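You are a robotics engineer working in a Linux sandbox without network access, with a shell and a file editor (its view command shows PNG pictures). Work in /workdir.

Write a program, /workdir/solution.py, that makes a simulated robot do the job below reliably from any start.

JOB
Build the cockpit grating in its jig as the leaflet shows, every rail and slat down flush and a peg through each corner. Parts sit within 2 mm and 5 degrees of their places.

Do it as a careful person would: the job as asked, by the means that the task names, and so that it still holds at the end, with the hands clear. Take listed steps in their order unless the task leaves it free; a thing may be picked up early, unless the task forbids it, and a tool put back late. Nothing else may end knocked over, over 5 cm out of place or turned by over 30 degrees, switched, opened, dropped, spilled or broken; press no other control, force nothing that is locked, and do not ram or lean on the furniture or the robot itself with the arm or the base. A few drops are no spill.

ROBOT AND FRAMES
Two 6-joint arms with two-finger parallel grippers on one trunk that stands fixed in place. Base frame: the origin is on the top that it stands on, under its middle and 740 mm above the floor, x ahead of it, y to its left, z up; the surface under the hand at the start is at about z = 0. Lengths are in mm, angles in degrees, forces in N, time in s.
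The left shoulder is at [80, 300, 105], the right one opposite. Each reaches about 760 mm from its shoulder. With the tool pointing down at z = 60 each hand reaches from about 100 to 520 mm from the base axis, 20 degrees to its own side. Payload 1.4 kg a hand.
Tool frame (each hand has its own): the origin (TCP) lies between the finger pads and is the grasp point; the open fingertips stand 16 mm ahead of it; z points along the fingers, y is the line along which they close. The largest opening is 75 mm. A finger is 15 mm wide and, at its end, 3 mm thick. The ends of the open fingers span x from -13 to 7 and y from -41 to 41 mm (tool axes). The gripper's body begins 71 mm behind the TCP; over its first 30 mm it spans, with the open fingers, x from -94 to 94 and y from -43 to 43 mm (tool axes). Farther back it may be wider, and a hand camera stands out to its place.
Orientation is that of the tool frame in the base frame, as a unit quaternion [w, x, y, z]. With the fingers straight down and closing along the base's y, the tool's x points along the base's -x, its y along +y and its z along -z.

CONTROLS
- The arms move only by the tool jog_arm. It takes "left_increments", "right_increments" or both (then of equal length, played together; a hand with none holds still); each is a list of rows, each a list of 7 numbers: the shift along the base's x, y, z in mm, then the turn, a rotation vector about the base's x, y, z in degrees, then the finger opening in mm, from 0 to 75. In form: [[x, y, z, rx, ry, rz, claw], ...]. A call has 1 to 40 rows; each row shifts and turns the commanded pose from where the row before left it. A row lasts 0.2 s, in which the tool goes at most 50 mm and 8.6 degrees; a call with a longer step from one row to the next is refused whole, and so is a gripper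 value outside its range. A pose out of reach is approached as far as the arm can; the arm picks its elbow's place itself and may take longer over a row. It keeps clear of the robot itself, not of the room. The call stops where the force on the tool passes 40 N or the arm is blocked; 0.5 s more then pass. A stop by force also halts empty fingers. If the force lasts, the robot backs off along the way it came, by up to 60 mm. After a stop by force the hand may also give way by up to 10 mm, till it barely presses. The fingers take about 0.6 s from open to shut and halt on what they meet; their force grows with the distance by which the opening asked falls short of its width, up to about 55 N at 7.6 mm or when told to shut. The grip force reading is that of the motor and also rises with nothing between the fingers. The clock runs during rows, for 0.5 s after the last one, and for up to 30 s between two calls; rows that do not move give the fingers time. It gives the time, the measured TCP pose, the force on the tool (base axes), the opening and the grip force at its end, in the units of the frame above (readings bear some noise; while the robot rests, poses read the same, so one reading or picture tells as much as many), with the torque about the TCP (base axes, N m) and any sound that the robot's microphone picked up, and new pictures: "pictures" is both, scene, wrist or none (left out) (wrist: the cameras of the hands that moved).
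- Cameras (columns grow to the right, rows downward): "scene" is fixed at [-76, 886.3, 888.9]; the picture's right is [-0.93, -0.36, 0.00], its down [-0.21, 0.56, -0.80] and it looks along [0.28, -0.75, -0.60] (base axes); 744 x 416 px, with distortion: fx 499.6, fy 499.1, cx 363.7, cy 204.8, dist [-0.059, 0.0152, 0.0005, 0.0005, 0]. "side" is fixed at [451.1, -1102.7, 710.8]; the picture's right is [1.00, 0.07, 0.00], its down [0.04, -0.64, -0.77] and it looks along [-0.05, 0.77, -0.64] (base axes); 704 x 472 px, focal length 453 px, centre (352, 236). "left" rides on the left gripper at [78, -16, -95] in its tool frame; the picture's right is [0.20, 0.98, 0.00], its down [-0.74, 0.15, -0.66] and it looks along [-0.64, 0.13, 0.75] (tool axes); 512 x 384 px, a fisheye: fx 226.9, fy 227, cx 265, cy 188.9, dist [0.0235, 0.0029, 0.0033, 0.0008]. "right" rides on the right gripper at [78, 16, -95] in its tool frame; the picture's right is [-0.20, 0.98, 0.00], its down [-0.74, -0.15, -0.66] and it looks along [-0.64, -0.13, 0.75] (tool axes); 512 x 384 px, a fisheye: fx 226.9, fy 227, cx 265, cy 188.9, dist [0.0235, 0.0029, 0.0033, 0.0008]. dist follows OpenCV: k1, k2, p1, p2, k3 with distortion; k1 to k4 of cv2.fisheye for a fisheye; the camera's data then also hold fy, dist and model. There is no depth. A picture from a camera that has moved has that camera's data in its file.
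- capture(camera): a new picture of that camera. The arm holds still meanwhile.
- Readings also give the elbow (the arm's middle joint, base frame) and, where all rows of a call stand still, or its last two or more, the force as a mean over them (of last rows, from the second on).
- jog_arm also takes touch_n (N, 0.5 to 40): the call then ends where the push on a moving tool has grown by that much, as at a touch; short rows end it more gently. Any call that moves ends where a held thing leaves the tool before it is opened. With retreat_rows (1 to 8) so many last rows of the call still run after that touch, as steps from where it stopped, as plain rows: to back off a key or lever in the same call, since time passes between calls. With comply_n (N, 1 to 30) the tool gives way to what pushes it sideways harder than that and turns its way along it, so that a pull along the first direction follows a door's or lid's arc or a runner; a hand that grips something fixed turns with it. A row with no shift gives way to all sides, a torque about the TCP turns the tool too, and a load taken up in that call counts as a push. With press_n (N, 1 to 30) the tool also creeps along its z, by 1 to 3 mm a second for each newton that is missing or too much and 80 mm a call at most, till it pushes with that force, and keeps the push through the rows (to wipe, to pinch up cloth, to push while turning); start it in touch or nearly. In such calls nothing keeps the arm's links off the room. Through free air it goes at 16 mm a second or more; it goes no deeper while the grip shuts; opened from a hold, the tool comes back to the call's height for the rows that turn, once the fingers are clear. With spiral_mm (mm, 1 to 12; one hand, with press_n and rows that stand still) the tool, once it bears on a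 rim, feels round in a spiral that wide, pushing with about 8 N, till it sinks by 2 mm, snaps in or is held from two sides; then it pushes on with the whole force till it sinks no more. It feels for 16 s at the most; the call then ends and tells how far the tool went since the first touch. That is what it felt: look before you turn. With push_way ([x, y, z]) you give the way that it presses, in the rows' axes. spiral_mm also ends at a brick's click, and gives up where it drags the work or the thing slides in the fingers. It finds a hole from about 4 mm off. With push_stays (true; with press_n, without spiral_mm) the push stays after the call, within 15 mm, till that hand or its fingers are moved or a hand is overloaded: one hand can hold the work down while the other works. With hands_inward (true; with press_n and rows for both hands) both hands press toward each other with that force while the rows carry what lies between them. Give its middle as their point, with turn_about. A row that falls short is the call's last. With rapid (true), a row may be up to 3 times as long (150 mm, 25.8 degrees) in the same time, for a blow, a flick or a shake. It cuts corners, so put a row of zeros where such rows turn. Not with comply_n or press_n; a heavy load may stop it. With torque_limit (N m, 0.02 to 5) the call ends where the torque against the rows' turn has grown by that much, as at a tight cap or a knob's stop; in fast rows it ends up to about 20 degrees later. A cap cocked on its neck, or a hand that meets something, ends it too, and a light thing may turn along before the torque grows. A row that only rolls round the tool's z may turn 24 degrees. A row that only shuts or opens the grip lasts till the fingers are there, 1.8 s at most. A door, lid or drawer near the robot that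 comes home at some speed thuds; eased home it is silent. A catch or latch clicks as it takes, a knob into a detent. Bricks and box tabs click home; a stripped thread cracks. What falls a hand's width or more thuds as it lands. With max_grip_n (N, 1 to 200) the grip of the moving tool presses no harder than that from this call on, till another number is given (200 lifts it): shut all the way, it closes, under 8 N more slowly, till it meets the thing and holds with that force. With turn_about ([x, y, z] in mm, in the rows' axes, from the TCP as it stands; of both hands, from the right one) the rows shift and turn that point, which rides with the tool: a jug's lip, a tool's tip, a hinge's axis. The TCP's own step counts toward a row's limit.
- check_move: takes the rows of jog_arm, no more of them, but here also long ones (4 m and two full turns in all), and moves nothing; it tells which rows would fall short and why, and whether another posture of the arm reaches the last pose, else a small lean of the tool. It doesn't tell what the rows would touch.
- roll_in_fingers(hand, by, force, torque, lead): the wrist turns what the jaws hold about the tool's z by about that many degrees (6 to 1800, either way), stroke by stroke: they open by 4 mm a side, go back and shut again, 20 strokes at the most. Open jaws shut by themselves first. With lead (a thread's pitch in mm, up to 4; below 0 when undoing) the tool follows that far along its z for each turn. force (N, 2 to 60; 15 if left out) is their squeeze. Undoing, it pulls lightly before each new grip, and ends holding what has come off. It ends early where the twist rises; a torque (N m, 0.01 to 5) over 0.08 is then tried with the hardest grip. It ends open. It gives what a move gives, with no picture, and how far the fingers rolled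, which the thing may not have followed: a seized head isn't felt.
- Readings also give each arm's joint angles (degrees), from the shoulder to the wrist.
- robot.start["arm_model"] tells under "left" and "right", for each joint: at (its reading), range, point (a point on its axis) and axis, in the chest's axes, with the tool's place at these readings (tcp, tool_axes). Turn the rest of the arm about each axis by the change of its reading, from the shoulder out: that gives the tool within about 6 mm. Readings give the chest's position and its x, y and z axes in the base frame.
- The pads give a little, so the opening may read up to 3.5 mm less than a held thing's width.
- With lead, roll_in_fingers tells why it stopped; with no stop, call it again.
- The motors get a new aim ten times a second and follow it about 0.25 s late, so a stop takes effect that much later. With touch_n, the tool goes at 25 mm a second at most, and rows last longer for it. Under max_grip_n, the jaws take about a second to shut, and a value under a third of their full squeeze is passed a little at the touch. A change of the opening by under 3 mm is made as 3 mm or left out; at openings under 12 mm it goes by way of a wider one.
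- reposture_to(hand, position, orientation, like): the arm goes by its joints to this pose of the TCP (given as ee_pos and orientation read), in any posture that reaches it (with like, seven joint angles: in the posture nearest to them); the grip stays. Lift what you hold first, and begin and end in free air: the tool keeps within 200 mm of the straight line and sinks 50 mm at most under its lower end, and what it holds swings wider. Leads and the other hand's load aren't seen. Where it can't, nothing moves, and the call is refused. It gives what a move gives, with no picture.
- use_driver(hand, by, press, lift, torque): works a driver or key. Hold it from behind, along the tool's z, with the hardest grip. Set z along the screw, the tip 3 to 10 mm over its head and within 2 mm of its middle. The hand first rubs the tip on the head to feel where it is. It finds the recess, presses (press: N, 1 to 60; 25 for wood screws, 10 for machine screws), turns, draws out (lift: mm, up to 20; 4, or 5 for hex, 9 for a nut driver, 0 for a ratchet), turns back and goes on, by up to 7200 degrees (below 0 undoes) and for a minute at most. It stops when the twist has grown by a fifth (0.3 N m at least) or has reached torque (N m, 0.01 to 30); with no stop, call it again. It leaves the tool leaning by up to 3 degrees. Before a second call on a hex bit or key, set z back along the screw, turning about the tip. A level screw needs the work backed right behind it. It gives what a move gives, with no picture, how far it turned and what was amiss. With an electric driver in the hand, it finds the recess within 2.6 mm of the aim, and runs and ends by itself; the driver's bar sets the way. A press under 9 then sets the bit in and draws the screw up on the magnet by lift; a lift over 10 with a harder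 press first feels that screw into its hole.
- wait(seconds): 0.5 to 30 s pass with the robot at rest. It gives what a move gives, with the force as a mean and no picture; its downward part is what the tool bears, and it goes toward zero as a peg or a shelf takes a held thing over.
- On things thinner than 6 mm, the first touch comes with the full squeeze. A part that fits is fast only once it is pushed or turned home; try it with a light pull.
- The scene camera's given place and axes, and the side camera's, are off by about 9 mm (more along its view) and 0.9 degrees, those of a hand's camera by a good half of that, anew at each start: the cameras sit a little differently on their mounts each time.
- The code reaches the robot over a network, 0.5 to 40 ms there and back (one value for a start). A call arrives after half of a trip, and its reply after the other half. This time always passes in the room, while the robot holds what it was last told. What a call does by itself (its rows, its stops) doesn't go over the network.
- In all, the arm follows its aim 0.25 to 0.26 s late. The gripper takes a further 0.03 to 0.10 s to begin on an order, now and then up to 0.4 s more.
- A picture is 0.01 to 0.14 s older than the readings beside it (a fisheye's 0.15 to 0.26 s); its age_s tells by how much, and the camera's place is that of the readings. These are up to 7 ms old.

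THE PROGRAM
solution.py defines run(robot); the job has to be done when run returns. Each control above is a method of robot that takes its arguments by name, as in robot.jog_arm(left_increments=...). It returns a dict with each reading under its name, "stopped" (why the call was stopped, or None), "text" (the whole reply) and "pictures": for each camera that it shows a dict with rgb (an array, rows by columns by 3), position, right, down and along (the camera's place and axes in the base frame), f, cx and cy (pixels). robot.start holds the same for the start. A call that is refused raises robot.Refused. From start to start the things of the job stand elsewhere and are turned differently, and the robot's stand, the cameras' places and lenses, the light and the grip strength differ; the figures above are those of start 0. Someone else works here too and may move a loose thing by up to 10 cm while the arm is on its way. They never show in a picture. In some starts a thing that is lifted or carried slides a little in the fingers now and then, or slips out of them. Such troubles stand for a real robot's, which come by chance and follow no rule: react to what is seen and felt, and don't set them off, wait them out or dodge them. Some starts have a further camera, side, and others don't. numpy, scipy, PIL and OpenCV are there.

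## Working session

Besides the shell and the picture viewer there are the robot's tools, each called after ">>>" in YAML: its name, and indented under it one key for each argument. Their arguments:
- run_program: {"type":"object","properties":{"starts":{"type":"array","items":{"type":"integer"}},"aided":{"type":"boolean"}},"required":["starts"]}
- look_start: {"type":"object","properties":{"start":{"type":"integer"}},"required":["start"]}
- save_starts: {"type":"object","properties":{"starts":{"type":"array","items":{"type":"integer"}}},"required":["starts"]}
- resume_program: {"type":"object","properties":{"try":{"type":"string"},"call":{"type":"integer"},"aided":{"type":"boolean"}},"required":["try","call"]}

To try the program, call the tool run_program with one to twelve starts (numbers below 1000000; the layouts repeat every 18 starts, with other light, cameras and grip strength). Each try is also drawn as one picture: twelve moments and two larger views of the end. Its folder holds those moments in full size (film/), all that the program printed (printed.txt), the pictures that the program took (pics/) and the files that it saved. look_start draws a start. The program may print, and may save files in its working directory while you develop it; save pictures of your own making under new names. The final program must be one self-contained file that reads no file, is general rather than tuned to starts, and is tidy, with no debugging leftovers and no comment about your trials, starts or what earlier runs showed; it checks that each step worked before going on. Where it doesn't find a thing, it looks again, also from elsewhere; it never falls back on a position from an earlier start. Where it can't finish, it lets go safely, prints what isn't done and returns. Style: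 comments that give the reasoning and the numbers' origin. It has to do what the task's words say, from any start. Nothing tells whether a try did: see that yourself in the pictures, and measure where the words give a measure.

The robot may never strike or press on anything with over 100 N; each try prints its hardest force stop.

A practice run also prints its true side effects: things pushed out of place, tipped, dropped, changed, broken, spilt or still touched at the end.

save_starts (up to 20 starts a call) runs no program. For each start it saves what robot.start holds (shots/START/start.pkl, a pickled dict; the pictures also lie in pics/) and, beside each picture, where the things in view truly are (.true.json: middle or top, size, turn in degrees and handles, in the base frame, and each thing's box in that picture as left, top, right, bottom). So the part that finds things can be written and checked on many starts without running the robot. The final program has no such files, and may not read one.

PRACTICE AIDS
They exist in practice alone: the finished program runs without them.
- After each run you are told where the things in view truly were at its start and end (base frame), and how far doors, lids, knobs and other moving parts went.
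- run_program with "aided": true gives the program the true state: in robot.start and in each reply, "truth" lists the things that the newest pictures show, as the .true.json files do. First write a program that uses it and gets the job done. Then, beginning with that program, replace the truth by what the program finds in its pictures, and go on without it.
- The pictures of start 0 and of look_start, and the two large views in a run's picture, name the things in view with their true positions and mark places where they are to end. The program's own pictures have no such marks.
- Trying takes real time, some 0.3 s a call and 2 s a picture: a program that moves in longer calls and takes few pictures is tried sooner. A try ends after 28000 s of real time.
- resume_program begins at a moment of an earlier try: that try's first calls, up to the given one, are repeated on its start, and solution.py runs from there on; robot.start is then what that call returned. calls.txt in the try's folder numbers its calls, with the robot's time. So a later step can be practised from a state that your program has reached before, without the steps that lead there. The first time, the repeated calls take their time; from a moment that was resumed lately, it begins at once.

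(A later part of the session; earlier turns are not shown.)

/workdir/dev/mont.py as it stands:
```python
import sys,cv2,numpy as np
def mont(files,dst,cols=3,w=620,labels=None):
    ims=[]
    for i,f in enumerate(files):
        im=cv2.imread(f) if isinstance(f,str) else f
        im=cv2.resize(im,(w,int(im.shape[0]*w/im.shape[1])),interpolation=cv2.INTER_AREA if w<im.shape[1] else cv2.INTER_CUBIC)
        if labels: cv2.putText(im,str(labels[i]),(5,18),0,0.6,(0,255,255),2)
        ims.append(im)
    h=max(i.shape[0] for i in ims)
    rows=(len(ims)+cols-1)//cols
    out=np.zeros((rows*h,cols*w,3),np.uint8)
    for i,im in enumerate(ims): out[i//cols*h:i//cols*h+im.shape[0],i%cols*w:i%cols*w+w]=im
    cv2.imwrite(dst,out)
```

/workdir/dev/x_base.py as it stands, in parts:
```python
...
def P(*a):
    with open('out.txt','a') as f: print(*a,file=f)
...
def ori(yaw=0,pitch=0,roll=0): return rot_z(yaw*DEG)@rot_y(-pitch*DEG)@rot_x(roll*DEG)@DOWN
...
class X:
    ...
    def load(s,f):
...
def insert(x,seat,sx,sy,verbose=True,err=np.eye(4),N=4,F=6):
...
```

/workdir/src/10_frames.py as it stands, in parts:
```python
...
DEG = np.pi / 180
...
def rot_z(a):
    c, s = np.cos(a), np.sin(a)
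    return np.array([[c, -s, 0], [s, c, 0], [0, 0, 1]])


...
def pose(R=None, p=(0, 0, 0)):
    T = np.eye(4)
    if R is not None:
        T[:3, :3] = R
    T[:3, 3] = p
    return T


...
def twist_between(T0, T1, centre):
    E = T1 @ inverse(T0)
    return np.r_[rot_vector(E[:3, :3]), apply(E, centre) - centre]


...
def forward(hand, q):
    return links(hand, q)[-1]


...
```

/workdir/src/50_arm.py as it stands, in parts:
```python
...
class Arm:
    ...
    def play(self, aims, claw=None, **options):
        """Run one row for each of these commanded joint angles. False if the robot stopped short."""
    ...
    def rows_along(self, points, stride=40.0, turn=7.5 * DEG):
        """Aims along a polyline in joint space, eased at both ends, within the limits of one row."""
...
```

```bash
cd /workdir && cat dev/x_base.py dev/x5.py dev/x6.py dev/build.py dev/lib.py
```

```text
import pickle,time
np.set_printoptions(precision=2,suppress=True,linewidth=220)
def P(*a):
    with open('out.txt','a') as f: print(*a,file=f)
class Counter:
    def __init__(s,robot,n=0): s.r=robot;s.n=n;s.start=robot.start;s.Refused=robot.Refused;s.truth=robot.start.get('truth')
    def __getattr__(s,k):
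        f=getattr(s.r,k)
        def g(**kw):
            o=f(**kw);s.n+=1
            if o.get('truth'): s.truth=o['truth']
            return o
        return g
def ori(yaw=0,pitch=0,roll=0): return rot_z(yaw*DEG)@rot_y(-pitch*DEG)@rot_x(roll*DEG)@DOWN
def show(T): 
    return '[%.2f %.2f %.2f | %.2f %.2f %.2f]'%(*T[:3,3],*(rot_vector(T[:3,:3])/DEG))
def overlay(view,s=2):
    m=view.edges
    im=cv2.resize(view.rgb[:,:,::-1],None,fx=s,fy=s,interpolation=cv2.INTER_CUBIC)
    if m is not None:
        for (u,v),w,e in zip(m.uv,m.weight,m.telling):
            cv2.circle(im,(int((u+.5)*s*8-4),int((v+.5)*s*8-4)),8,(0,255,0) if w>.3 else (0,0,255) if e else (255,0,0),-1,cv2.LINE_AA,3)
    return im
class X:
    def __init__(s,robot):
        s.robot=Counter(robot);s.scene=Scene()
        if 'right_grip_width' not in robot.start: s.robot.start=pickle.load(open('/workdir/shots/0/start.pkl','rb'))
        s.arms={h:Arm(s.robot,s.scene.calibrations[h]) for h in HANDS}
        s.a=s.arms['right']
    def save(s):
        r=s.robot;s.n=r.n;s.robot=None
        for a in s.arms.values(): a.robot=None
        pickle.dump((s.n,s.scene.__dict__['P'],{h:c.values for h,c in s.scene.calibrations.items()},
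            [(t.kind,t.T) for t in s.scene.things],
            {h:(a.q,a.aim,a.way,a.claw,(a.held.kind if a.held else None),a.grasp,a.grasp_doubt,{k:v for k,v in a.reply.items() if k!='pictures'}) for h,a in s.arms.items()}),open(f'state_{r.n}.pkl','wb'))
        s.robot=r
        for a in s.arms.values(): a.robot=r
        P('SAVED at call',r.n,'t',s.a.reply['time_s'])
    def load(s,f):
        n,PP,cal,things,arms=pickle.load(open('/workdir/runs/'+f,'rb'))
        s.robot.n=n;s.scene.P=PP
        for h in HANDS:
            s.scene.calibrations[h].values=cal[h];a=s.arms[h]
            a.q,a.aim,a.way,a.claw,k,a.grasp,a.grasp_doubt,a.reply=arms[h]
            a.held=Thing(k,np.eye(4)) if k else None
        s.scene.things=[Thing(k,T) for k,T in things]
        s.jig=s.scene.of_kind(JIG)[0]
        if 'MOCK' in globals():
            MOCK.things=[Thing(k,T) for k,T in things]
            for h,a in s.arms.items():
                MOCK.q[h]=a.q.copy();MOCK.cmd[h]=forward(h,a.aim);MOCK.cal[h].values=cal[h].copy();MOCK.open[h]=a.opening
                if a.held: t=Thing(a.held.kind,a.calibration.camera(a.q,a.way)@a.grasp);MOCK.things.append(t);MOCK.held[h]=(t,a.calibration.mount()@a.grasp)
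    def go(s,T,claw=None,stride=40,settle=0,line=False):
        a=s.a;q=a.calibration.joints(T,a.way)
        assert q is not None,show(T)
        pts=[q]
        if line:
            T0=a.tool;pts=[a.calibration.joints(blend(T0,T,k/4),a.way) for k in (1,2,3,4)]
        ok=a.play(a.rows_along(pts,stride),claw)
        if not ok: P('STOP',a.reply['text'])
        a.settle(q,settle)
    def look(s,reaches=(5,2.5),targets=None,tag=''):
        a=s.a;pic=a.picture();t=time.process_time()
        v=s.scene.observe(a,pic,reaches,targets)
        d=twist_between(a.calibration.camera(a.q,a.way),v.T,v.eye)
        P('look',s.robot.n,tag,'%.2fs'%(time.process_time()-t),'resid',d[:3]/DEG,d[3:],[(t.kind[:7],'%.2f/%d'%v.edges.agreement(t)) for t in v.edges.things if v.edges.agreement(t)[1]>8] if v.edges else None)
        cv2.imwrite(f'o{s.robot.n:03d}.jpg',overlay(v))
        return v
    def near(s,kind,x,y): return min(s.scene.of_kind(kind),key=lambda t:np.hypot(*(t.centre[:2]-[x,y])))
    def grip_pose(s,thing,along,back=False,pitch=0,tip=2.5):
        # tool pose relative to the thing; camera on the thing's -x side unless back
        R=rot_z(np.pi*back)@ori(0,pitch)
        return pose(R,np.array([along,0,tip])-R@[4,0,18.3])
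    def pick(s,thing,G,gap=16):
        a=s.a;w=2*thing.shape.hi[1]
        def goal(): return (thing.T if thing.kind!=PEG else shift(*thing.T[:3,3]))@G
        s.go(raised(a,goal(),70),w+gap);s.look()
        s.go(shift(0,0,28)@goal(),stride=20,settle=2);s.look()
        s.go(goal(),stride=12,settle=3,line=True)
        P('at grasp',show(inverse(goal())@a.tool))
        a.play([a.aim],0);a.play([a.aim])
        P('gripped',a.opening,a.reply[a.hand+'_finger_force'],show(inverse(goal())@a.tool))
        g=inverse(a.tool)@thing.T;c=apply(g,thing.middle)
        if thing.kind!=PEG:
            y=g[:3,1]*np.sign(g[1,1]);g=motion(np.r_[np.cross(y,[0,1,0]),0,0,0],c-g[:3,0]*(c@g[:3,0]))@g
        g[1,3]-=apply(g,thing.middle)[1]
        a.held=thing;s.scene.remove(thing);a.grasp=inverse(a.calibration.mount())@g;a.grasp_doubt=np.diag(spread(.5,.7)**2)
        P('grasp guess',show(inverse(g)@inverse(G)))
        s.go(raised(a,a.tool,25),stride=15);s.go(raised(a,a.tool,30),stride=20)
        s.look();P('grasp seen ',show(inverse(a.calibration.mount()@a.grasp)@inverse(G)),np.sqrt(np.diag(a.grasp_doubt))/spread(1,1))
    def part(s): return s.resid@s.a.calibration.camera(s.a.q,s.a.way)@s.a.grasp
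    resid=np.eye(4)
    def joints_for(s,T):
        a=s.a;return a.calibration.joints(inverse(s.resid)@T@inverse(a.grasp)@inverse(a.calibration.mount()),a.way)
    def carry(s,T,stride=40,settle=0):
        q=s.joints_for(T);assert q is not None
        s.a.play(s.a.rows_along([q],stride));s.a.settle(q,settle)
    def see(s,seat,tag='seen'):
        a=s.a;v=s.look();s.resid=v.T@inverse(a.calibration.camera(a.q,a.way))
        P('   ',tag,show(inverse(s.jig.T@seat)@a.held.T),'grasp',show(a.calibration.mount()@a.grasp@inverse(pose(DOWN))))
    def servo(s,seat,off,n=3):
        for i in range(n):
            s.see(seat)
            e=twist_between(s.a.held.T,s.jig.T@seat@off,s.a.held.centre)
            if max(np.abs(e[3:5]).max(),130*abs(e[2]),60*np.abs(e[:2]).max())<.35: break
            s.a.settle(s.joints_for(s.jig.T@seat@off),4,.3)
    def report(s,seat,tag):
        o=s.a.reply;P('  ',s.robot.n,tag,show(inverse(s.jig.T@seat)@s.part()),(s.a.aim-s.a.q)/DEG,o.get(s.a.hand+'_mean force'),o['stopped'] or '')
    def release(s,gap=12,lift=45):
        a=s.a;t=a.held;t.T=s.part();a.play([a.aim],2*t.shape.hi[1]+gap);a.held=None
        s.scene.add(t,spread(1.5,2));s.resid=np.eye(4);s.go(raised(a,a.tool,20),stride=15);s.go(raised(a,a.tool,lift-20),stride=15)
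        return t
    def tell(s,t,seat):
        s.look();P('RESULT',t.kind,show(inverse(s.jig.T@seat)@t.T),s.scene.doubt(t)/spread(1,1))
        c=min([k for k in s.robot.truth if k['name']==t.kind],key=lambda k:np.linalg.norm(k['centre']-t.centre));P('  truth',c['centre'],c['yaw'],c['tilt'],c['foot_top_z'])
def seat_of(x,y,yaw): return pose(rot_z(yaw*DEG),(x,y,BOARD_TOP))
def D(dx=0,dy=0,dz=0,rx=0,ry=0,rz=0): return pose(rot_about(np.array([rx,ry,rz])*DEG),(dx,dy,dz))
def probe(x,seat,hover,offs,low=-6):
    a=x.a
    for off in offs:
        S=x.jig.T@seat@off
        x.carry(S@shift(0,0,hover+6),stride=10);x.carry(S@shift(0,0,hover),stride=5,settle=4)
        h=inverse(x.jig.T@seat)@x.part();lag=a.aim-x.joints_for(S@shift(0,0,hover))
        a.play([x.joints_for(S@shift(0,0,z))+lag for z in np.linspace(hover,low,9)]+[x.joints_for(S@shift(0,0,low))+lag]*2)
        P('probe',show(h),'->',show(inverse(x.jig.T@seat)@x.part()),a.reply[a.hand+'_mean force'])
def track(x,seat,offs,rows=3,lag=0):
    """play a polyline of offsets from the seat; rows per segment"""
    a=x.a;S=x.jig.T@seat;qs=[a.aim]+[x.joints_for(S@o)+lag for o in offs];aims=[]
    for q0,q1 in zip(qs,qs[1:]): aims+=list(np.linspace(q0,q1,rows+1)[1:])
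    a.play(aims+[aims[-1]]*2)
def hover(x,seat,off):
    S=x.jig.T@seat
    x.carry(S@shift(0,0,8)@off,stride=10);x.carry(S@off,stride=5,settle=3)
    x.see(seat,'hover');return x.resid
def keys(x,seat,frames,lag,tail=2):
    a=x.a;S=x.jig.T@seat;aims=[];q0=a.aim
    for off,F,n in frames:
        q=x.joints_for(S@off);q1=q+lag+a.strain(q,(S@off)[:3,3],S[:3,:3]@F)
        aims+=list(np.linspace(q0,q1,n+1)[1:]);q0=q1
    a.play(aims+[q0]*tail)
FIT={LONG_RAIL:(6.4,6.4,3,3,7,1),SHORT_RAIL:(10,6.4,3,4,0,1.5),BEARER:(20,10,3,5,8,1.5),SLAT:(20,10,3,5,8,4)}
def insert(x,seat,sx,sy,verbose=True,err=np.eye(4),N=4,F=6):
    a=x.a;t=a.held;z1,z2,bx,by,roll,pitch=FIT[t.kind];bx*=sx;by*=sy;roll*=sy;pitch*=-sx
    rise=t.shape.hi[0]*np.sin(abs(pitch)*DEG)+t.shape.hi[1]*np.sin(abs(roll)*DEG)
    top=D(bx,by,z1+rise+3,roll,pitch);S=x.jig.T@seat
    x.resid=np.eye(4);x.carry(S@shift(0,0,12)@top,stride=25);x.see(seat,'above');x.carry(S@err@top,stride=6,settle=3)
    lag=a.aim-x.joints_for(S@err@top);r=x.resid
    if verbose: x.see(seat,'hover')
    stages=[[(D(bx,by,z1,roll,pitch),(0,0,-N),5)],
            [(D(0,by,z1-2,roll,pitch),(-F*sx,0,-N),4),(D(0,by,z2+1,roll,0),(-F*sx*.6,0,-N),4)],
            [(D(0,0,z2,roll,0),(0,-F*sy,-N),4),(D(0,0,z2-3,0,0),(0,-F*sy,-N),4),(D(0,0,0),(0,-F*sy*.4,-N-2),3)],
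            [(D(),(4*np.cos(k*np.pi/2),4*np.sin(k*np.pi/2),-9),2) for k in range(5)]+[(D(),(0,0,-8),1)]]
    if not verbose: stages=[sum(stages,[])]
    for k,st in enumerate(stages):
        x.resid=r;keys(x,err@seat if False else seat@err,st,lag);x.report(seat,k);x.see(seat,f'stage{k}')
    x.resid=r;keys(x,seat,[(D(),(0,0,-1),2)],lag,0)
    return (inverse(S)@t.T)[2,3]<1.5
def raised(a,T,h):
    u=unit(np.cross(T[:3,3]-ARM_BASE[a.hand],[0,0,1]))
    for k in range(0,40,2):
        N=shift(0,0,h)@motion(np.r_[u*k*DEG,0,0,0],T[:3,3])@T
        if a.calibration.joints(N,a.way,3*DEG) is not None: return N
def lift(x,h=45): x.go(raised(x.a,x.a.tool,h),stride=12)
def creep(a,q,rows=2):
    aim=q+(a.aim-a.q);a.play(list(np.linspace(a.aim,aim,rows+1)[1:])+[aim])
def approach(x,seat,top,verbose=True):
    a=x.a;S=x.jig.T@seat
    x.resid=np.eye(4);x.carry(S@shift(0,0,20)@top,stride=25);creep(a,x.joints_for(S@shift(0,0,12)@top));x.see(seat,'above')
    for z in (8,4,0): creep(a,x.joints_for(S@shift(0,0,z)@top));x.report(seat,'creep')
    return a.aim-a.q,x.resid
def insert_peg(x,seat,yaw,tilt=13,b=3.5,N=4,F=4):
    a=x.a;t=a.held;seat=seat@D(rz=yaw)
    # keep the peg's own turn as it is held
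    g=a.calibration.mount()@a.grasp;a.grasp=a.grasp@pose(rot_z(np.arctan2(-g[0,1],-g[0,0])))
    s=np.sign(tilt)
    lag,r=approach(x,seat,D(-b*s,0,25,0,tilt));x.see(seat,'hover')
    stages=[[(D(-b*s,0,20,0,tilt),(0,0,0),2),(D(-b*s,0,19.5,0,tilt),(0,0,-N),3)],
            [(D(0,0,19,0,tilt),(F*s,0,-N),4)],[(D(0,0,16),(F*s*.7,0,-N),5),(D(0,0,10),(0,0,-N),3)],
            [(D(0,0,6),(4*np.cos(k*np.pi/3),4*np.sin(k*np.pi/3),-5),2) for k in range(8)]+[(D(),(0,0,-6),2)],[(D(),(0,0,-20),4)]]
    for k,st in enumerate(stages):
        x.resid=r;keys(x,seat,st,lag);x.report(seat,k);x.see(seat,f'stage{k}')
    x.resid=r;keys(x,seat,[(inverse(x.jig.T@seat)@t.T,(0,0,-1),3)],lag,0)
    return (inverse(x.jig.T@seat)@t.T)[2,3]<1.5
def run(robot):
    x=X(robot);x.load('014_start0/state_183.pkl');a=x.a
    for t in x.scene.of_kind(LONG_RAIL,SHORT_RAIL):
        S=x.jig.T@min([seat_of(0,90,180),seat_of(0,-90,0),seat_of(-132,0,-90),seat_of(132,0,90)],key=lambda s:np.abs((x.jig.T@s-t.T)).sum())
        x.scene.remove(t);t.T=S;x.scene.add(t,spread([.02,.02,.15],[.4,.4,.05]))
    for xy,yaw,pitch,seat,syaw in [((218,-277),8,0,seat_of(-132,-90,0),5),((243,-615),-60,10,seat_of(-132,90,0),45),((394,-623),-44,20,seat_of(132,90,0),23)]:
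        t=x.near(PEG,*xy);P('=====',xy)
        R=ori(yaw,pitch);G=pose(R,np.array([0,0,27])-R@[2,0,13.5])
        x.pick(t,G,gap=24)
        lift(x,20);x.save()
        for k in range(2):
            if insert_peg(x,seat,syaw,-13): break
            lift(x,25)
        x.release();x.tell(t,seat);lift(x,30);x.save()
def run(robot):
    x=X(robot);shots=[];t0=time.time()
    for h,s in (('left',1),('right',-1)):
        a=x.a=x.arms[h]
        for side,azs in ((1,(40,-5,-50)),(-1,(-45,0,45,90))):
            for az in azs:
                q=np.array([az*s,10,-8,-6,36*side*s,-90*side*s])*DEG
                up=a.q.copy();up[1:4]=q[1:4]
                if not a.play(a.rows_along([up,q],45,8*DEG)): P('STOP',a.reply['text'][-400:])
                pic=a.picture();shots.append(dict(hand=h,q=a.q,way=a.way,opening=a.opening,picture=pic))
                P(h,az,show(a.calibration.camera(a.q,a.way)),a.calibration.camera(a.q,a.way)[:3,2],a.reply['time_s'],time.time())
        a.play(a.rows_along([np.array([70*s,-10,10,-10,0,0])*DEG],45,8*DEG))
    pickle.dump(shots,open('survey.pkl','wb'))
import sys,glob
def source(): return '\n\n'.join(open(f).read().rstrip()+'\n' for f in sorted(glob.glob('/workdir/src/*.py')))
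if __name__=='__main__':
    s=source()
    for f in sys.argv[1:]: s+='\n\n'+open(f).read()
    open('/workdir/solution.py','w').write(s);compile(s,'solution.py','exec')
import sys,glob,pickle,json,time
sys.path.insert(0,'/workdir/dev')
for _f in sorted(glob.glob('/workdir/src/*.py')): exec(compile(open(_f).read(),_f,'exec'))
np.set_printoptions(precision=2,suppress=True,linewidth=200)
from mont import mont
def overlay(view,m,s=2):
    im=cv2.resize(view.rgb[:,:,::-1],None,fx=s,fy=s,interpolation=cv2.INTER_CUBIC)
    if m is not None:
        for (u,v),w,e in zip(m.uv,m.weight,m.telling):
            cv2.circle(im,(int((u+.5)*s*8-4),int((v+.5)*s*8-4)),8,(0,255,0) if w>.3 else (0,0,255) if e else (255,0,0),-1,cv2.LINE_AA,3)
    return im
```

```bash
cd /workdir && cat dev/mock.py dev/layouts.py; ls runs; ls runs/016_start0 runs/016_start0/pics | head -40
```

```text
"""Offline stand-in for the robot: kinematics with friction, crude grasping, ray-cast pictures. Only for catching logic errors."""
import sys,os,pickle,numpy as np,cv2,json,time
sys.path.insert(0,'/workdir/dev')
import layouts
G={}
exec(compile(open('/workdir/solution.py').read(),'solution.py','exec'),G)
globals().update({k:v for k,v in G.items() if not k.startswith('__')})
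from scipy.spatial.transform import Rotation as Rot
class Mock:
    class Refused(Exception): pass
    def __init__(s,n,seed=0,aided=False):
        s.rng=rng=np.random.default_rng(seed+n);s.st=pickle.load(open(f'/workdir/shots/{n%18}/start.pkl','rb'));s.aided=aided
        s.things=[Thing(t['name'],pose(rot_z(t['yaw']*DEG),(*t['centre'][:2],t['foot_top_z'][0]))) for t in layouts.truth(n%18)]
        fx=json.load(open('/workdir/dev/fixed.json')).get(str(n%18),{}) if os.path.exists('/workdir/dev/fixed.json') else {JIG:[395,-190,0]}
        for k,(x,y,a) in fx.items(): s.things.append(Thing(k,pose(rot_z(a*DEG),(x,y,0))))
        s.cal={h:Calibration(h) for h in HANDS}
        for c in s.cal.values(): c.values=rng.normal(size=27)*Calibration.SPREAD*.6
        s.q={h:read_joints(s.st,h) for h in HANDS};s.cmd={h:forward(h,s.q[h]) for h in HANDS};s.way={h:np.zeros(6) for h in HANDS}
        s.open={h:75. for h in HANDS};s.held={h:None for h in HANDS};s.t=0;s.calls=0;s.pics=0;s.warn=set()
        s.start=s.reply();s.start['pictures']=dict(s.st['pictures'])
        for h in HANDS: s.start['pictures'][h]=s.render(h)
    def tool(s,h): return s.cal[h].tool(s.q[h],s.way[h])
    def reply(s,text=''):
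        o={'stopped':None,'text':text,'time_s':round(s.t,1),'pictures':{}}
        for h in HANDS:
            q=s.q[h];T=forward(h,q);x,y,z,w=Rot.from_matrix(T[:3,:3]).as_quat()
            a=q/DEG*READ_SIGN[h]+[0,0,90,90,90,0]
            o.update({h+'_ee_pos':list(T[:3,3].round(1)),h+'_orientation':list(np.round([w,x,y,z],3)),h+'_joint angles':list(np.insert(a,2,0).round(1)),
                      h+'_grip_width':round(s.open[h],1),h+'_contact_force':[0,0,0],h+'_mean force':[0,0,0],h+'_moment':[0,0,0],h+'_finger_force':50. if s.held[h] else 0.})
        if s.aided: o['truth']=[{'name':t.kind,'centre':list(t.centre.round()),'yaw':round(heading(t.T)/DEG),'tilt':0,'foot_top_z':[t.T[2,3],0]} for t in s.things if t.kind in (*BARS,PEG)]
        return o
    def render(s,name):
        p=dict(s.st['pictures'][name]);lens=Lens(p);H,W=p['rgb'].shape[:2]
        T=s.cal[name].camera(s.q[name],s.way[name]) if name in HANDS else pose(np.array([p['right'],p['down'],p['along']]).T,p['position'])
        v,u=np.indices((H,W));rays=lens.rays(np.stack([u,v],-1).reshape(-1,2)+s.rng.uniform(-.3,.3,(H*W,2)))@T[:3,:3].T
        im=PALETTE[cast(s.things,T[:3,3],rays)[1]].reshape(H,W,3).astype(np.float32)
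        if name in HANDS: im[cv2.erode(gripper_mask(lens,s.cal[name].mount(),s.open[name],(H,W)).astype(np.uint8),np.ones((3,3)))>0]=30
        p['rgb']=(cv2.GaussianBlur(im,(0,0),.9)+s.rng.normal(size=im.shape)*1.5).clip(0,255).astype(np.uint8);s.pics+=1
        return p
    def capture(s,camera):
        s.calls+=1;return {'pictures':{camera:s.render(camera)},'text':'','stopped':None}
    def wait(s,seconds): s.calls+=1;s.t+=seconds;return s.reply()
    def low(s,h,q):
        T=s.cal[h].tool(q,s.way[h]);pts=apply(T,[[0,s.open[h]/2+1,16],[0,-s.open[h]/2-1,16]]);d=pts[:,2].min()
        jig=[t for t in s.things if t.kind==JIG][0]
        if s.held[h]:
            t,g=s.held[h];c=apply(T@g,t.middle);b=apply(T@g,t.shape.skin())[:,2].min()
            d=min(d,b-(BOARD_TOP if jig.distance(np.array([[*c[:2],5]]))[0]<0 else 0))
        elif s.open[h]<10:
            p=pts.mean(0)
            for t in s.things:
                if t.kind!=LEAFLET and t.distance(p[None])[0]<0: d=min(d,p[2]-t.T[2,3]-t.shape.hi[2])
        return d
    def jog_arm(s,left_increments=None,right_increments=None,pictures=None,**kw):
        s.calls+=1;text=''
        for h,rows in (('left',left_increments),('right',right_increments)):
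            if rows is None: continue
            json.dumps(rows);assert 1<=len(rows)<=40
            for r in rows:
                if np.linalg.norm(r[:3])>50 or np.linalg.norm(r[3:6])>8.6 or not 0<=r[6]<=75: raise s.Refused(str(r))
            for r in rows:
                s.t+=.2;C=s.cmd[h]=pose(rot_about(np.array(r[3:6])*DEG)@s.cmd[h][:3,:3],s.cmd[h][:3,3]+r[:3])
                aim=solve_joints(h,C)
                if aim is None or (aim<JOINT_MIN-.03).any() or (aim>JOINT_MAX+.03).any():
                    text='hand out of reach';print('MOCK out of reach',None if aim is None else aim/DEG);s.cmd[h]=forward(h,s.q[h]);break
                f=np.array([.3,.9,.7,.6,.4,.45])*DEG*s.rng.uniform(.85,1.15,6);q=np.clip(s.q[h],aim-f,aim+f)
                d=s.low(h,q)
                if d<0:
                    q2=solve_joints(h,shift(0,0,-d)@forward(h,q));q=q if q2 is None else q2
                s.way[h]=np.clip(s.way[h]+(q-s.q[h])/(.12*DEG),-1,1);s.q[h]=q;T=s.tool(h)
                if s.held[h]:
                    t,g=s.held[h];t.T=T@g
                    if r[6]>s.open[h]+1: s.held[h]=None;s.drop(t)
                if not s.held[h]:
                    for t in s.things:
                        if t.kind in (*BARS,PEG) and r[6]<s.open[h]:
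                            w=t.shape.hi[1]*2;ys=np.linspace(-s.open[h]/2,s.open[h]/2,20)
                            if r[6]<w<s.open[h] and (t.distance(apply(T,np.c_[0*ys,ys,0*ys+12]))<2).any():
                                g=inverse(T)@t.T;c=apply(g,t.middle)
                                if t.kind!=PEG:
                                    y=g[:3,1]*np.sign(g[1,1]);at=c-g[:3,0]*(c@g[:3,0]);g=motion(np.r_[np.cross(y,[0,1,0]),0,0,0],at)@g
                                g[1,3]-=apply(g,t.middle)[1];s.held[h]=(t,g);s.open[h]=w-1.;break
                    else: s.open[h]=r[6]
                for t in s.things:
                    if not(s.held[h] and s.held[h][0] is t):
                        pts=apply(T,[[x,y*(s.open[h]/2+th),z] for z,x0,x1,th in FINGER[1:] for x in (x0,x1) for y in (1,-1)]+[[78,0,-95]])
                        if t.distance(pts).min()<-1.5 and (s.calls,t.kind) not in s.warn: s.warn.add((s.calls,t.kind));print('MOCK hit',s.calls,h,t.kind,t.centre.round())
        s.t+=.5;o=s.reply(text)
        if pictures: o['pictures']={h:s.render(h) for h,r in (('left',left_increments),('right',right_increments)) if r}
        return o
    def drop(s,t):
        jig=[k for k in s.things if k.kind==JIG][0];c=t.centre
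        z=BOARD_TOP if jig.distance(np.array([[*c[:2],5]]))[0]<0 else 0
        t.T=pose(rot_z(heading(t.T)),(*c[:2],z))
        if z and 'SEATS' in G:
            S=min([jig.T@T@pose(rot_z(a)) for k,T in G['SEATS'] if k==t.kind for a in (0,np.pi)],key=lambda S:np.abs(S-t.T).sum())
            if np.linalg.norm(S[:3,3]-t.T[:3,3])<4: t.T=S
if __name__=='__main__':
    os.makedirs('/workdir/dev/mockrun',exist_ok=True);os.chdir('/workdir/dev/mockrun');os.system('rm -f *')
    m=Mock(int(sys.argv[1]),aided='aided' in sys.argv);t=time.time();G['MOCK']=m
    G['run'](m);print('mock done: calls',m.calls,'pics',m.pics,'sim s',round(m.t),'real',round(time.time()-t))
import json,glob,cv2,numpy as np,pickle,sys
sys.path.insert(0,'/workdir/dev')
from mont import mont
def truth(n):
    out={}
    for f in glob.glob(f'/workdir/shots/{n}/pics/*.true.json'):
        for t in json.load(open(f))['things']:
            out[(t['name'],tuple(t['centre']))]=t
    return list(out.values())
if __name__=='__main__':
    ims=[]
    for n in range(18):
        s=0.42
        im=np.full((int(900*s),int(1500*s),3),255,np.uint8)
        P=lambda x,y:(int((650-y)*s),int((850-x)*s))
        for b in (300,-300):
            cv2.circle(im,P(60,b),int(50*s),(0,0,0),1);cv2.circle(im,P(60,b),int(510*s),(200,200,200),1);cv2.circle(im,P(60,b),int(650*s),(220,220,255),1)
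        T=truth(n)
        for t in T:
            c=t['centre'];a=np.radians(t['yaw']);u=np.array([np.cos(a),np.sin(a)]);v=np.array([-u[1],u[0]])
            L,W=t['size'][0]/2,t['size'][1]/2
            pts=np.array([P(*(np.array(c[:2])+i*L*u+j*W*v)) for i,j in ((1,1),(1,-1),(-1,-1),(-1,1))])
            col={'long rail':(0,0,200),'short rail':(0,140,255),'corner peg':(200,0,200),'long bearer':(0,150,0),'cross slat':(200,100,0)}.get(t['name'],(0,0,0))
            cv2.fillPoly(im,[pts],col)
            if 'rail' in t['name']: cv2.circle(im,P(*(np.array(c[:2])+22*v)),2,(0,0,0),-1)
        st=pickle.load(open(f'/workdir/shots/{n}/start.pkl','rb'))
        for h in ('left','right'): cv2.drawMarker(im,P(*st[h+'_ee_pos'][:2]),(0,0,0),markerSize=8)
        cv2.putText(im,f'{n} ({len(T)})',(5,18),0,0.6,(0,0,0),2)
        ims.append(im)
    mont(ims,'/workdir/dev/layouts.png',3,630)
002_start0
003_start0
004_start0
005_start0
006_start1
007_start1
008_start0
009_start0
010_start0
011_start0
012_start0
013_start0
014_start0
015_start0
016_start0
016_start10
016_start6
runs/016_start0:
calls.txt
film
film.png
out.txt
pics
printed.txt
solution.py
survey.pkl

runs/016_start0/pics:
000_left.json
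000_left.png
000_right.json
000_right.png
000_scene.json
000_scene.png
000_side.json
000_side.png
002_left.json
002_left.png
005_left.json
005_left.png
007_left.json
007_left.png
010_left.json
010_left.png
012_left.json
012_left.png
014_left.json
014_left.png
017_left.json
017_left.png
021_right.json
021_right.png
023_right.json
023_right.png
025_right.json
025_right.png
028_right.json
```

View /workdir/dev/layouts.png

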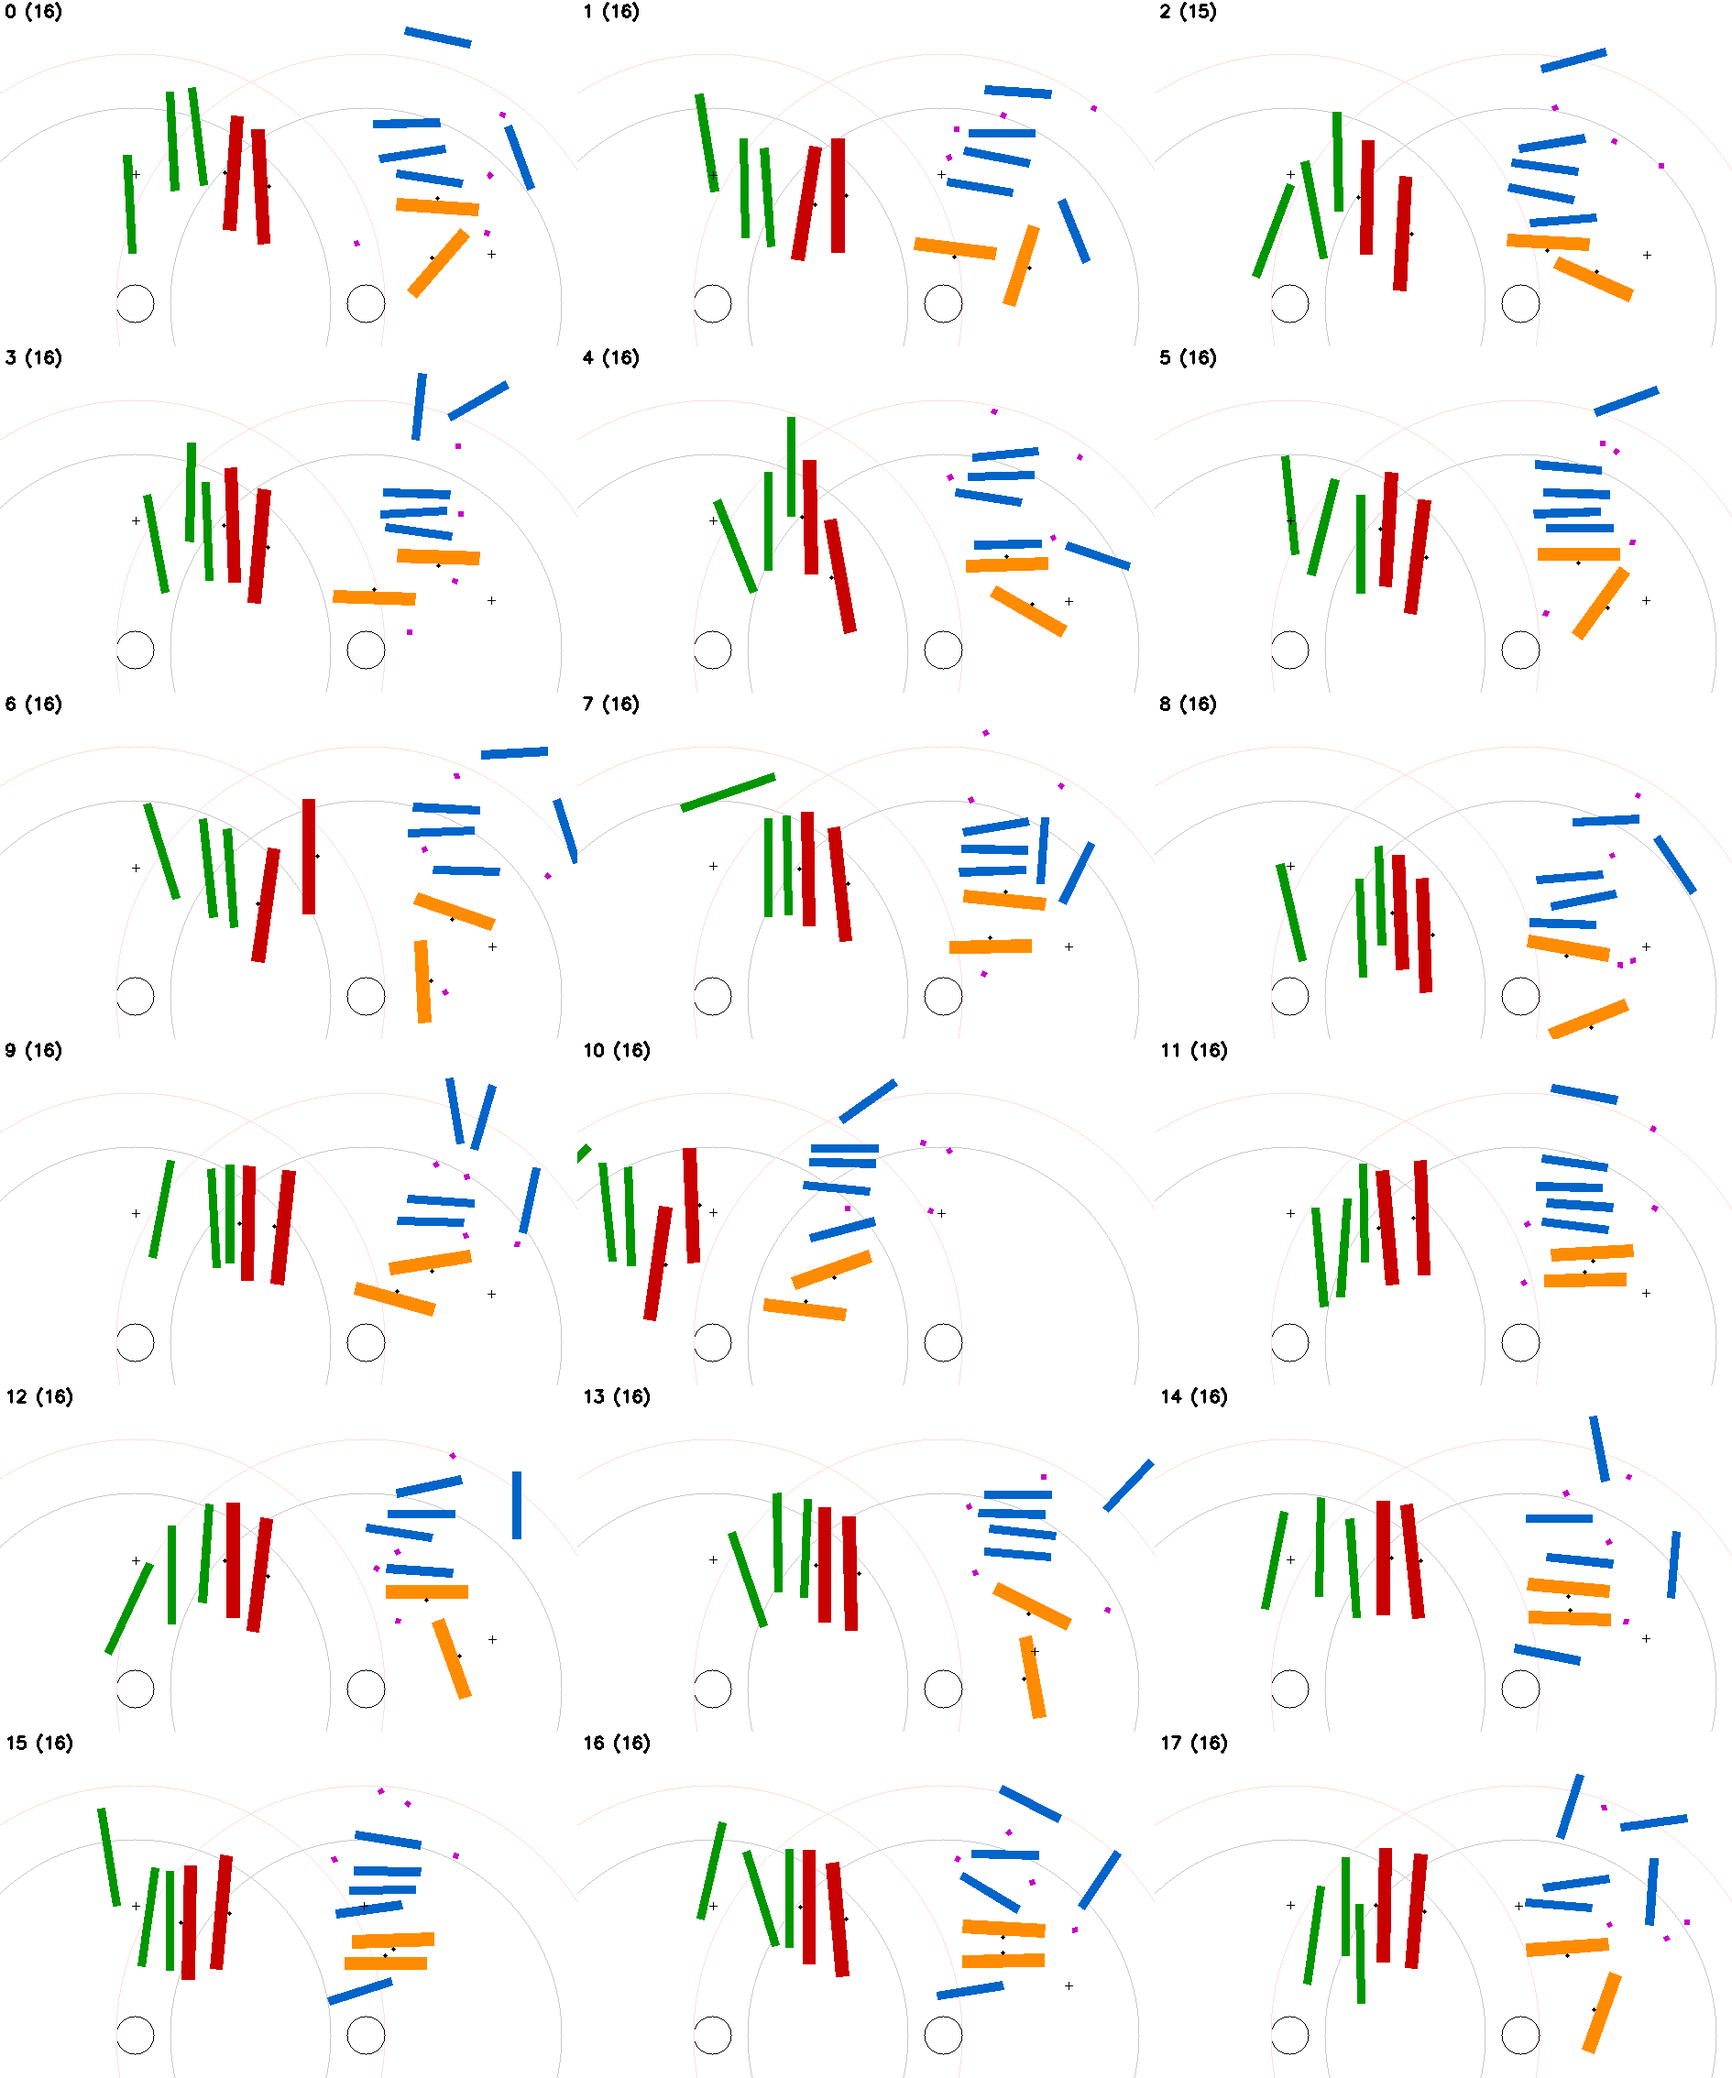

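```bash
cd /workdir && cat dev/mont.py dev/up.py dev/t9.py && python -c "
import sys;sys.path.insert(0,'dev')
from lib import *
S=pickle.load(open('runs/016_start0/survey.pkl','rb'))
mont([s['picture']['rgb'][:,:,::-1] for s in S]+[cv2.imread('runs/016_start0/pics/000_scene.png'),cv2.imread('runs/016_start0/pics/000_side.png')],'dev/a.png',4,480)
"
```

```text
import sys,cv2,numpy as np
def mont(files,dst,cols=3,w=620,labels=None):
    ims=[]
    for i,f in enumerate(files):
        im=cv2.imread(f) if isinstance(f,str) else f
        im=cv2.resize(im,(w,int(im.shape[0]*w/im.shape[1])),interpolation=cv2.INTER_AREA if w<im.shape[1] else cv2.INTER_CUBIC)
        if labels: cv2.putText(im,str(labels[i]),(5,18),0,0.6,(0,255,255),2)
        ims.append(im)
    h=max(i.shape[0] for i in ims)
    rows=(len(ims)+cols-1)//cols
    out=np.zeros((rows*h,cols*w,3),np.uint8)
    for i,im in enumerate(ims): out[i//cols*h:i//cols*h+im.shape[0],i%cols*w:i%cols*w+w]=im
    cv2.imwrite(dst,out)
import sys,cv2
def up(src,dst,box=None,s=2):
    im=cv2.imread(src)
    if box: im=im[box[1]:box[3],box[0]:box[2]]
    cv2.imwrite(dst,cv2.resize(im,None,fx=s,fy=s,interpolation=cv2.INTER_CUBIC))
if __name__=='__main__':
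    a=sys.argv
    up(a[1],a[2],[int(x) for x in a[4:8]] if len(a)>4 else None,float(a[3]))
exec(open('/workdir/dev/lib.py').read());exec(open('/workdir/dev/x_base.py').read())
def P(*a): print(*a)
def loadpic(f):
    p=json.load(open(f[:-4]+'.json'));p['rgb']=cv2.imread(f)[:,:,::-1].copy();return p
class R:
    start=pickle.load(open('/workdir/shots/0/start.pkl','rb'));Refused=None
if __name__=='__main__':
    x=X(R());x.load('011_start0/state_68.pkl');a=x.a
    t=x.near(LONG_RAIL,395,-100);seat=seat_of(0,90,180)
    f=sorted(glob.glob('/workdir/runs/011_start0/pics/*right.png'))[-1];pic=loadpic(f)
    for sig in (spread(2,4),spread([.01,.01,1],[1,1,.01])):
        x.scene.remove(t);t.T=x.jig.T@seat;x.scene.add(t,sig)
        v=x.scene.observe(a,pic,(5,2.5));print(show(inverse(x.jig.T@seat)@t.T),x.scene.doubt(t)/spread(1,1))
    e=v.edges.fine;k=e.things.index(t);sh,w,er=e.choose(np.zeros(len(e.uv)),1.5)
    im=cv2.resize(v.rgb[:,:,::-1],None,fx=6,fy=6,interpolation=cv2.INTER_CUBIC)
    for p,n,s_,w_ in zip(e.uv,e.normal,sh,w):
        c=(p+.5)*6;cv2.circle(im,tuple(c.astype(int)),1,(255,255,0),-1)
        if w_>.2: cv2.line(im,tuple(c.astype(int)),tuple((c+n*s_*6*5).astype(int)),(0,255,0),1)
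    cv2.imwrite('/workdir/dev/a.png',im[:1560,1000:2000])
```

View /workdir/dev/a.png

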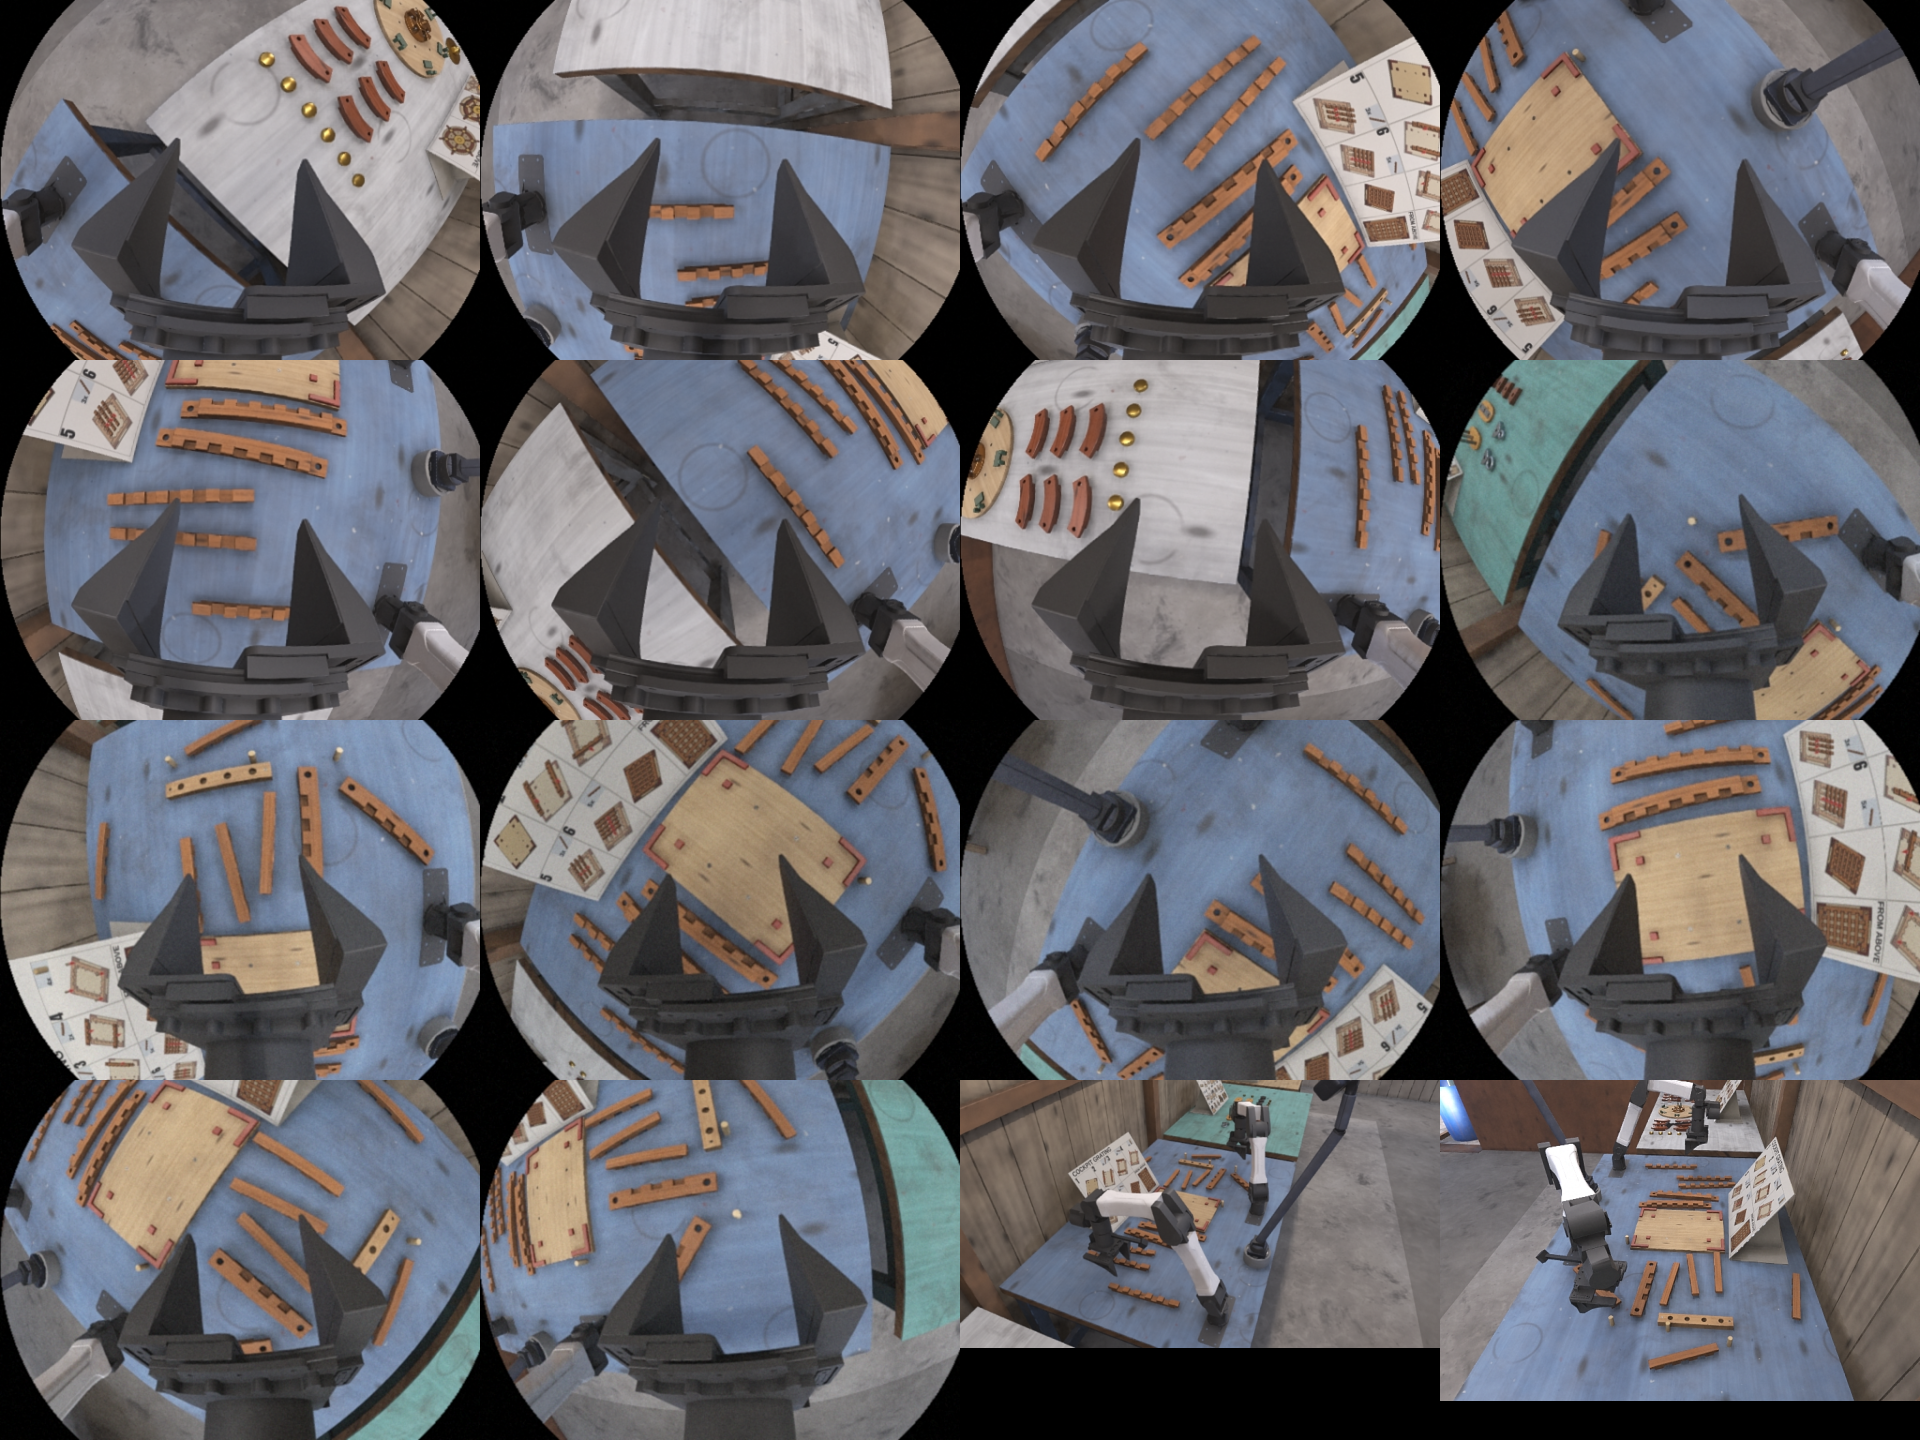

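```bash
cd /workdir && cat > dev/x7.py <<'E'
def run(robot):
    x=X(robot);a=x.a;h='right';out=[]
    a.play(a.rows_along([np.array([-45,0,0,-10,0,0])*DEG],45,8*DEG))
    T0=forward(h,a.aim)
    def rows(Ts):
        tw=[twist_between(p,q,p[:3,3]) for p,q in zip([T0]+Ts,Ts)]
        return [[*t[3:].tolist(),*(t[:3]/DEG).tolist(),a.claw] for t in tw]
    n=0
    for z in (25,90):
      for yaw in (0,45,-45,90,-90):
        for pitch,roll in ((0,0),(-25,0),(25,0),(0,20),(0,-20)):
            R=rot_z(-45*DEG)@ori(yaw,pitch,roll);u=rot_z(-45*DEG)[:,0]
            rs=[300,*np.arange(240,55,-5)]
            Ts=[pose(R,[60,-300,z]+u*r) for r in rs]
            o=robot.check_move(right_increments=rows(Ts))
            out.append((z,yaw,pitch,roll,rs,Ts,{k:v for k,v in o.items() if k!='pictures'}))
            if n<2: P(o)
            n+=1
    pickle.dump(out,open('probe.pkl','wb'))
E
python dev/build.py dev/x_base.py dev/x7.py
```

```text
(no output)
```

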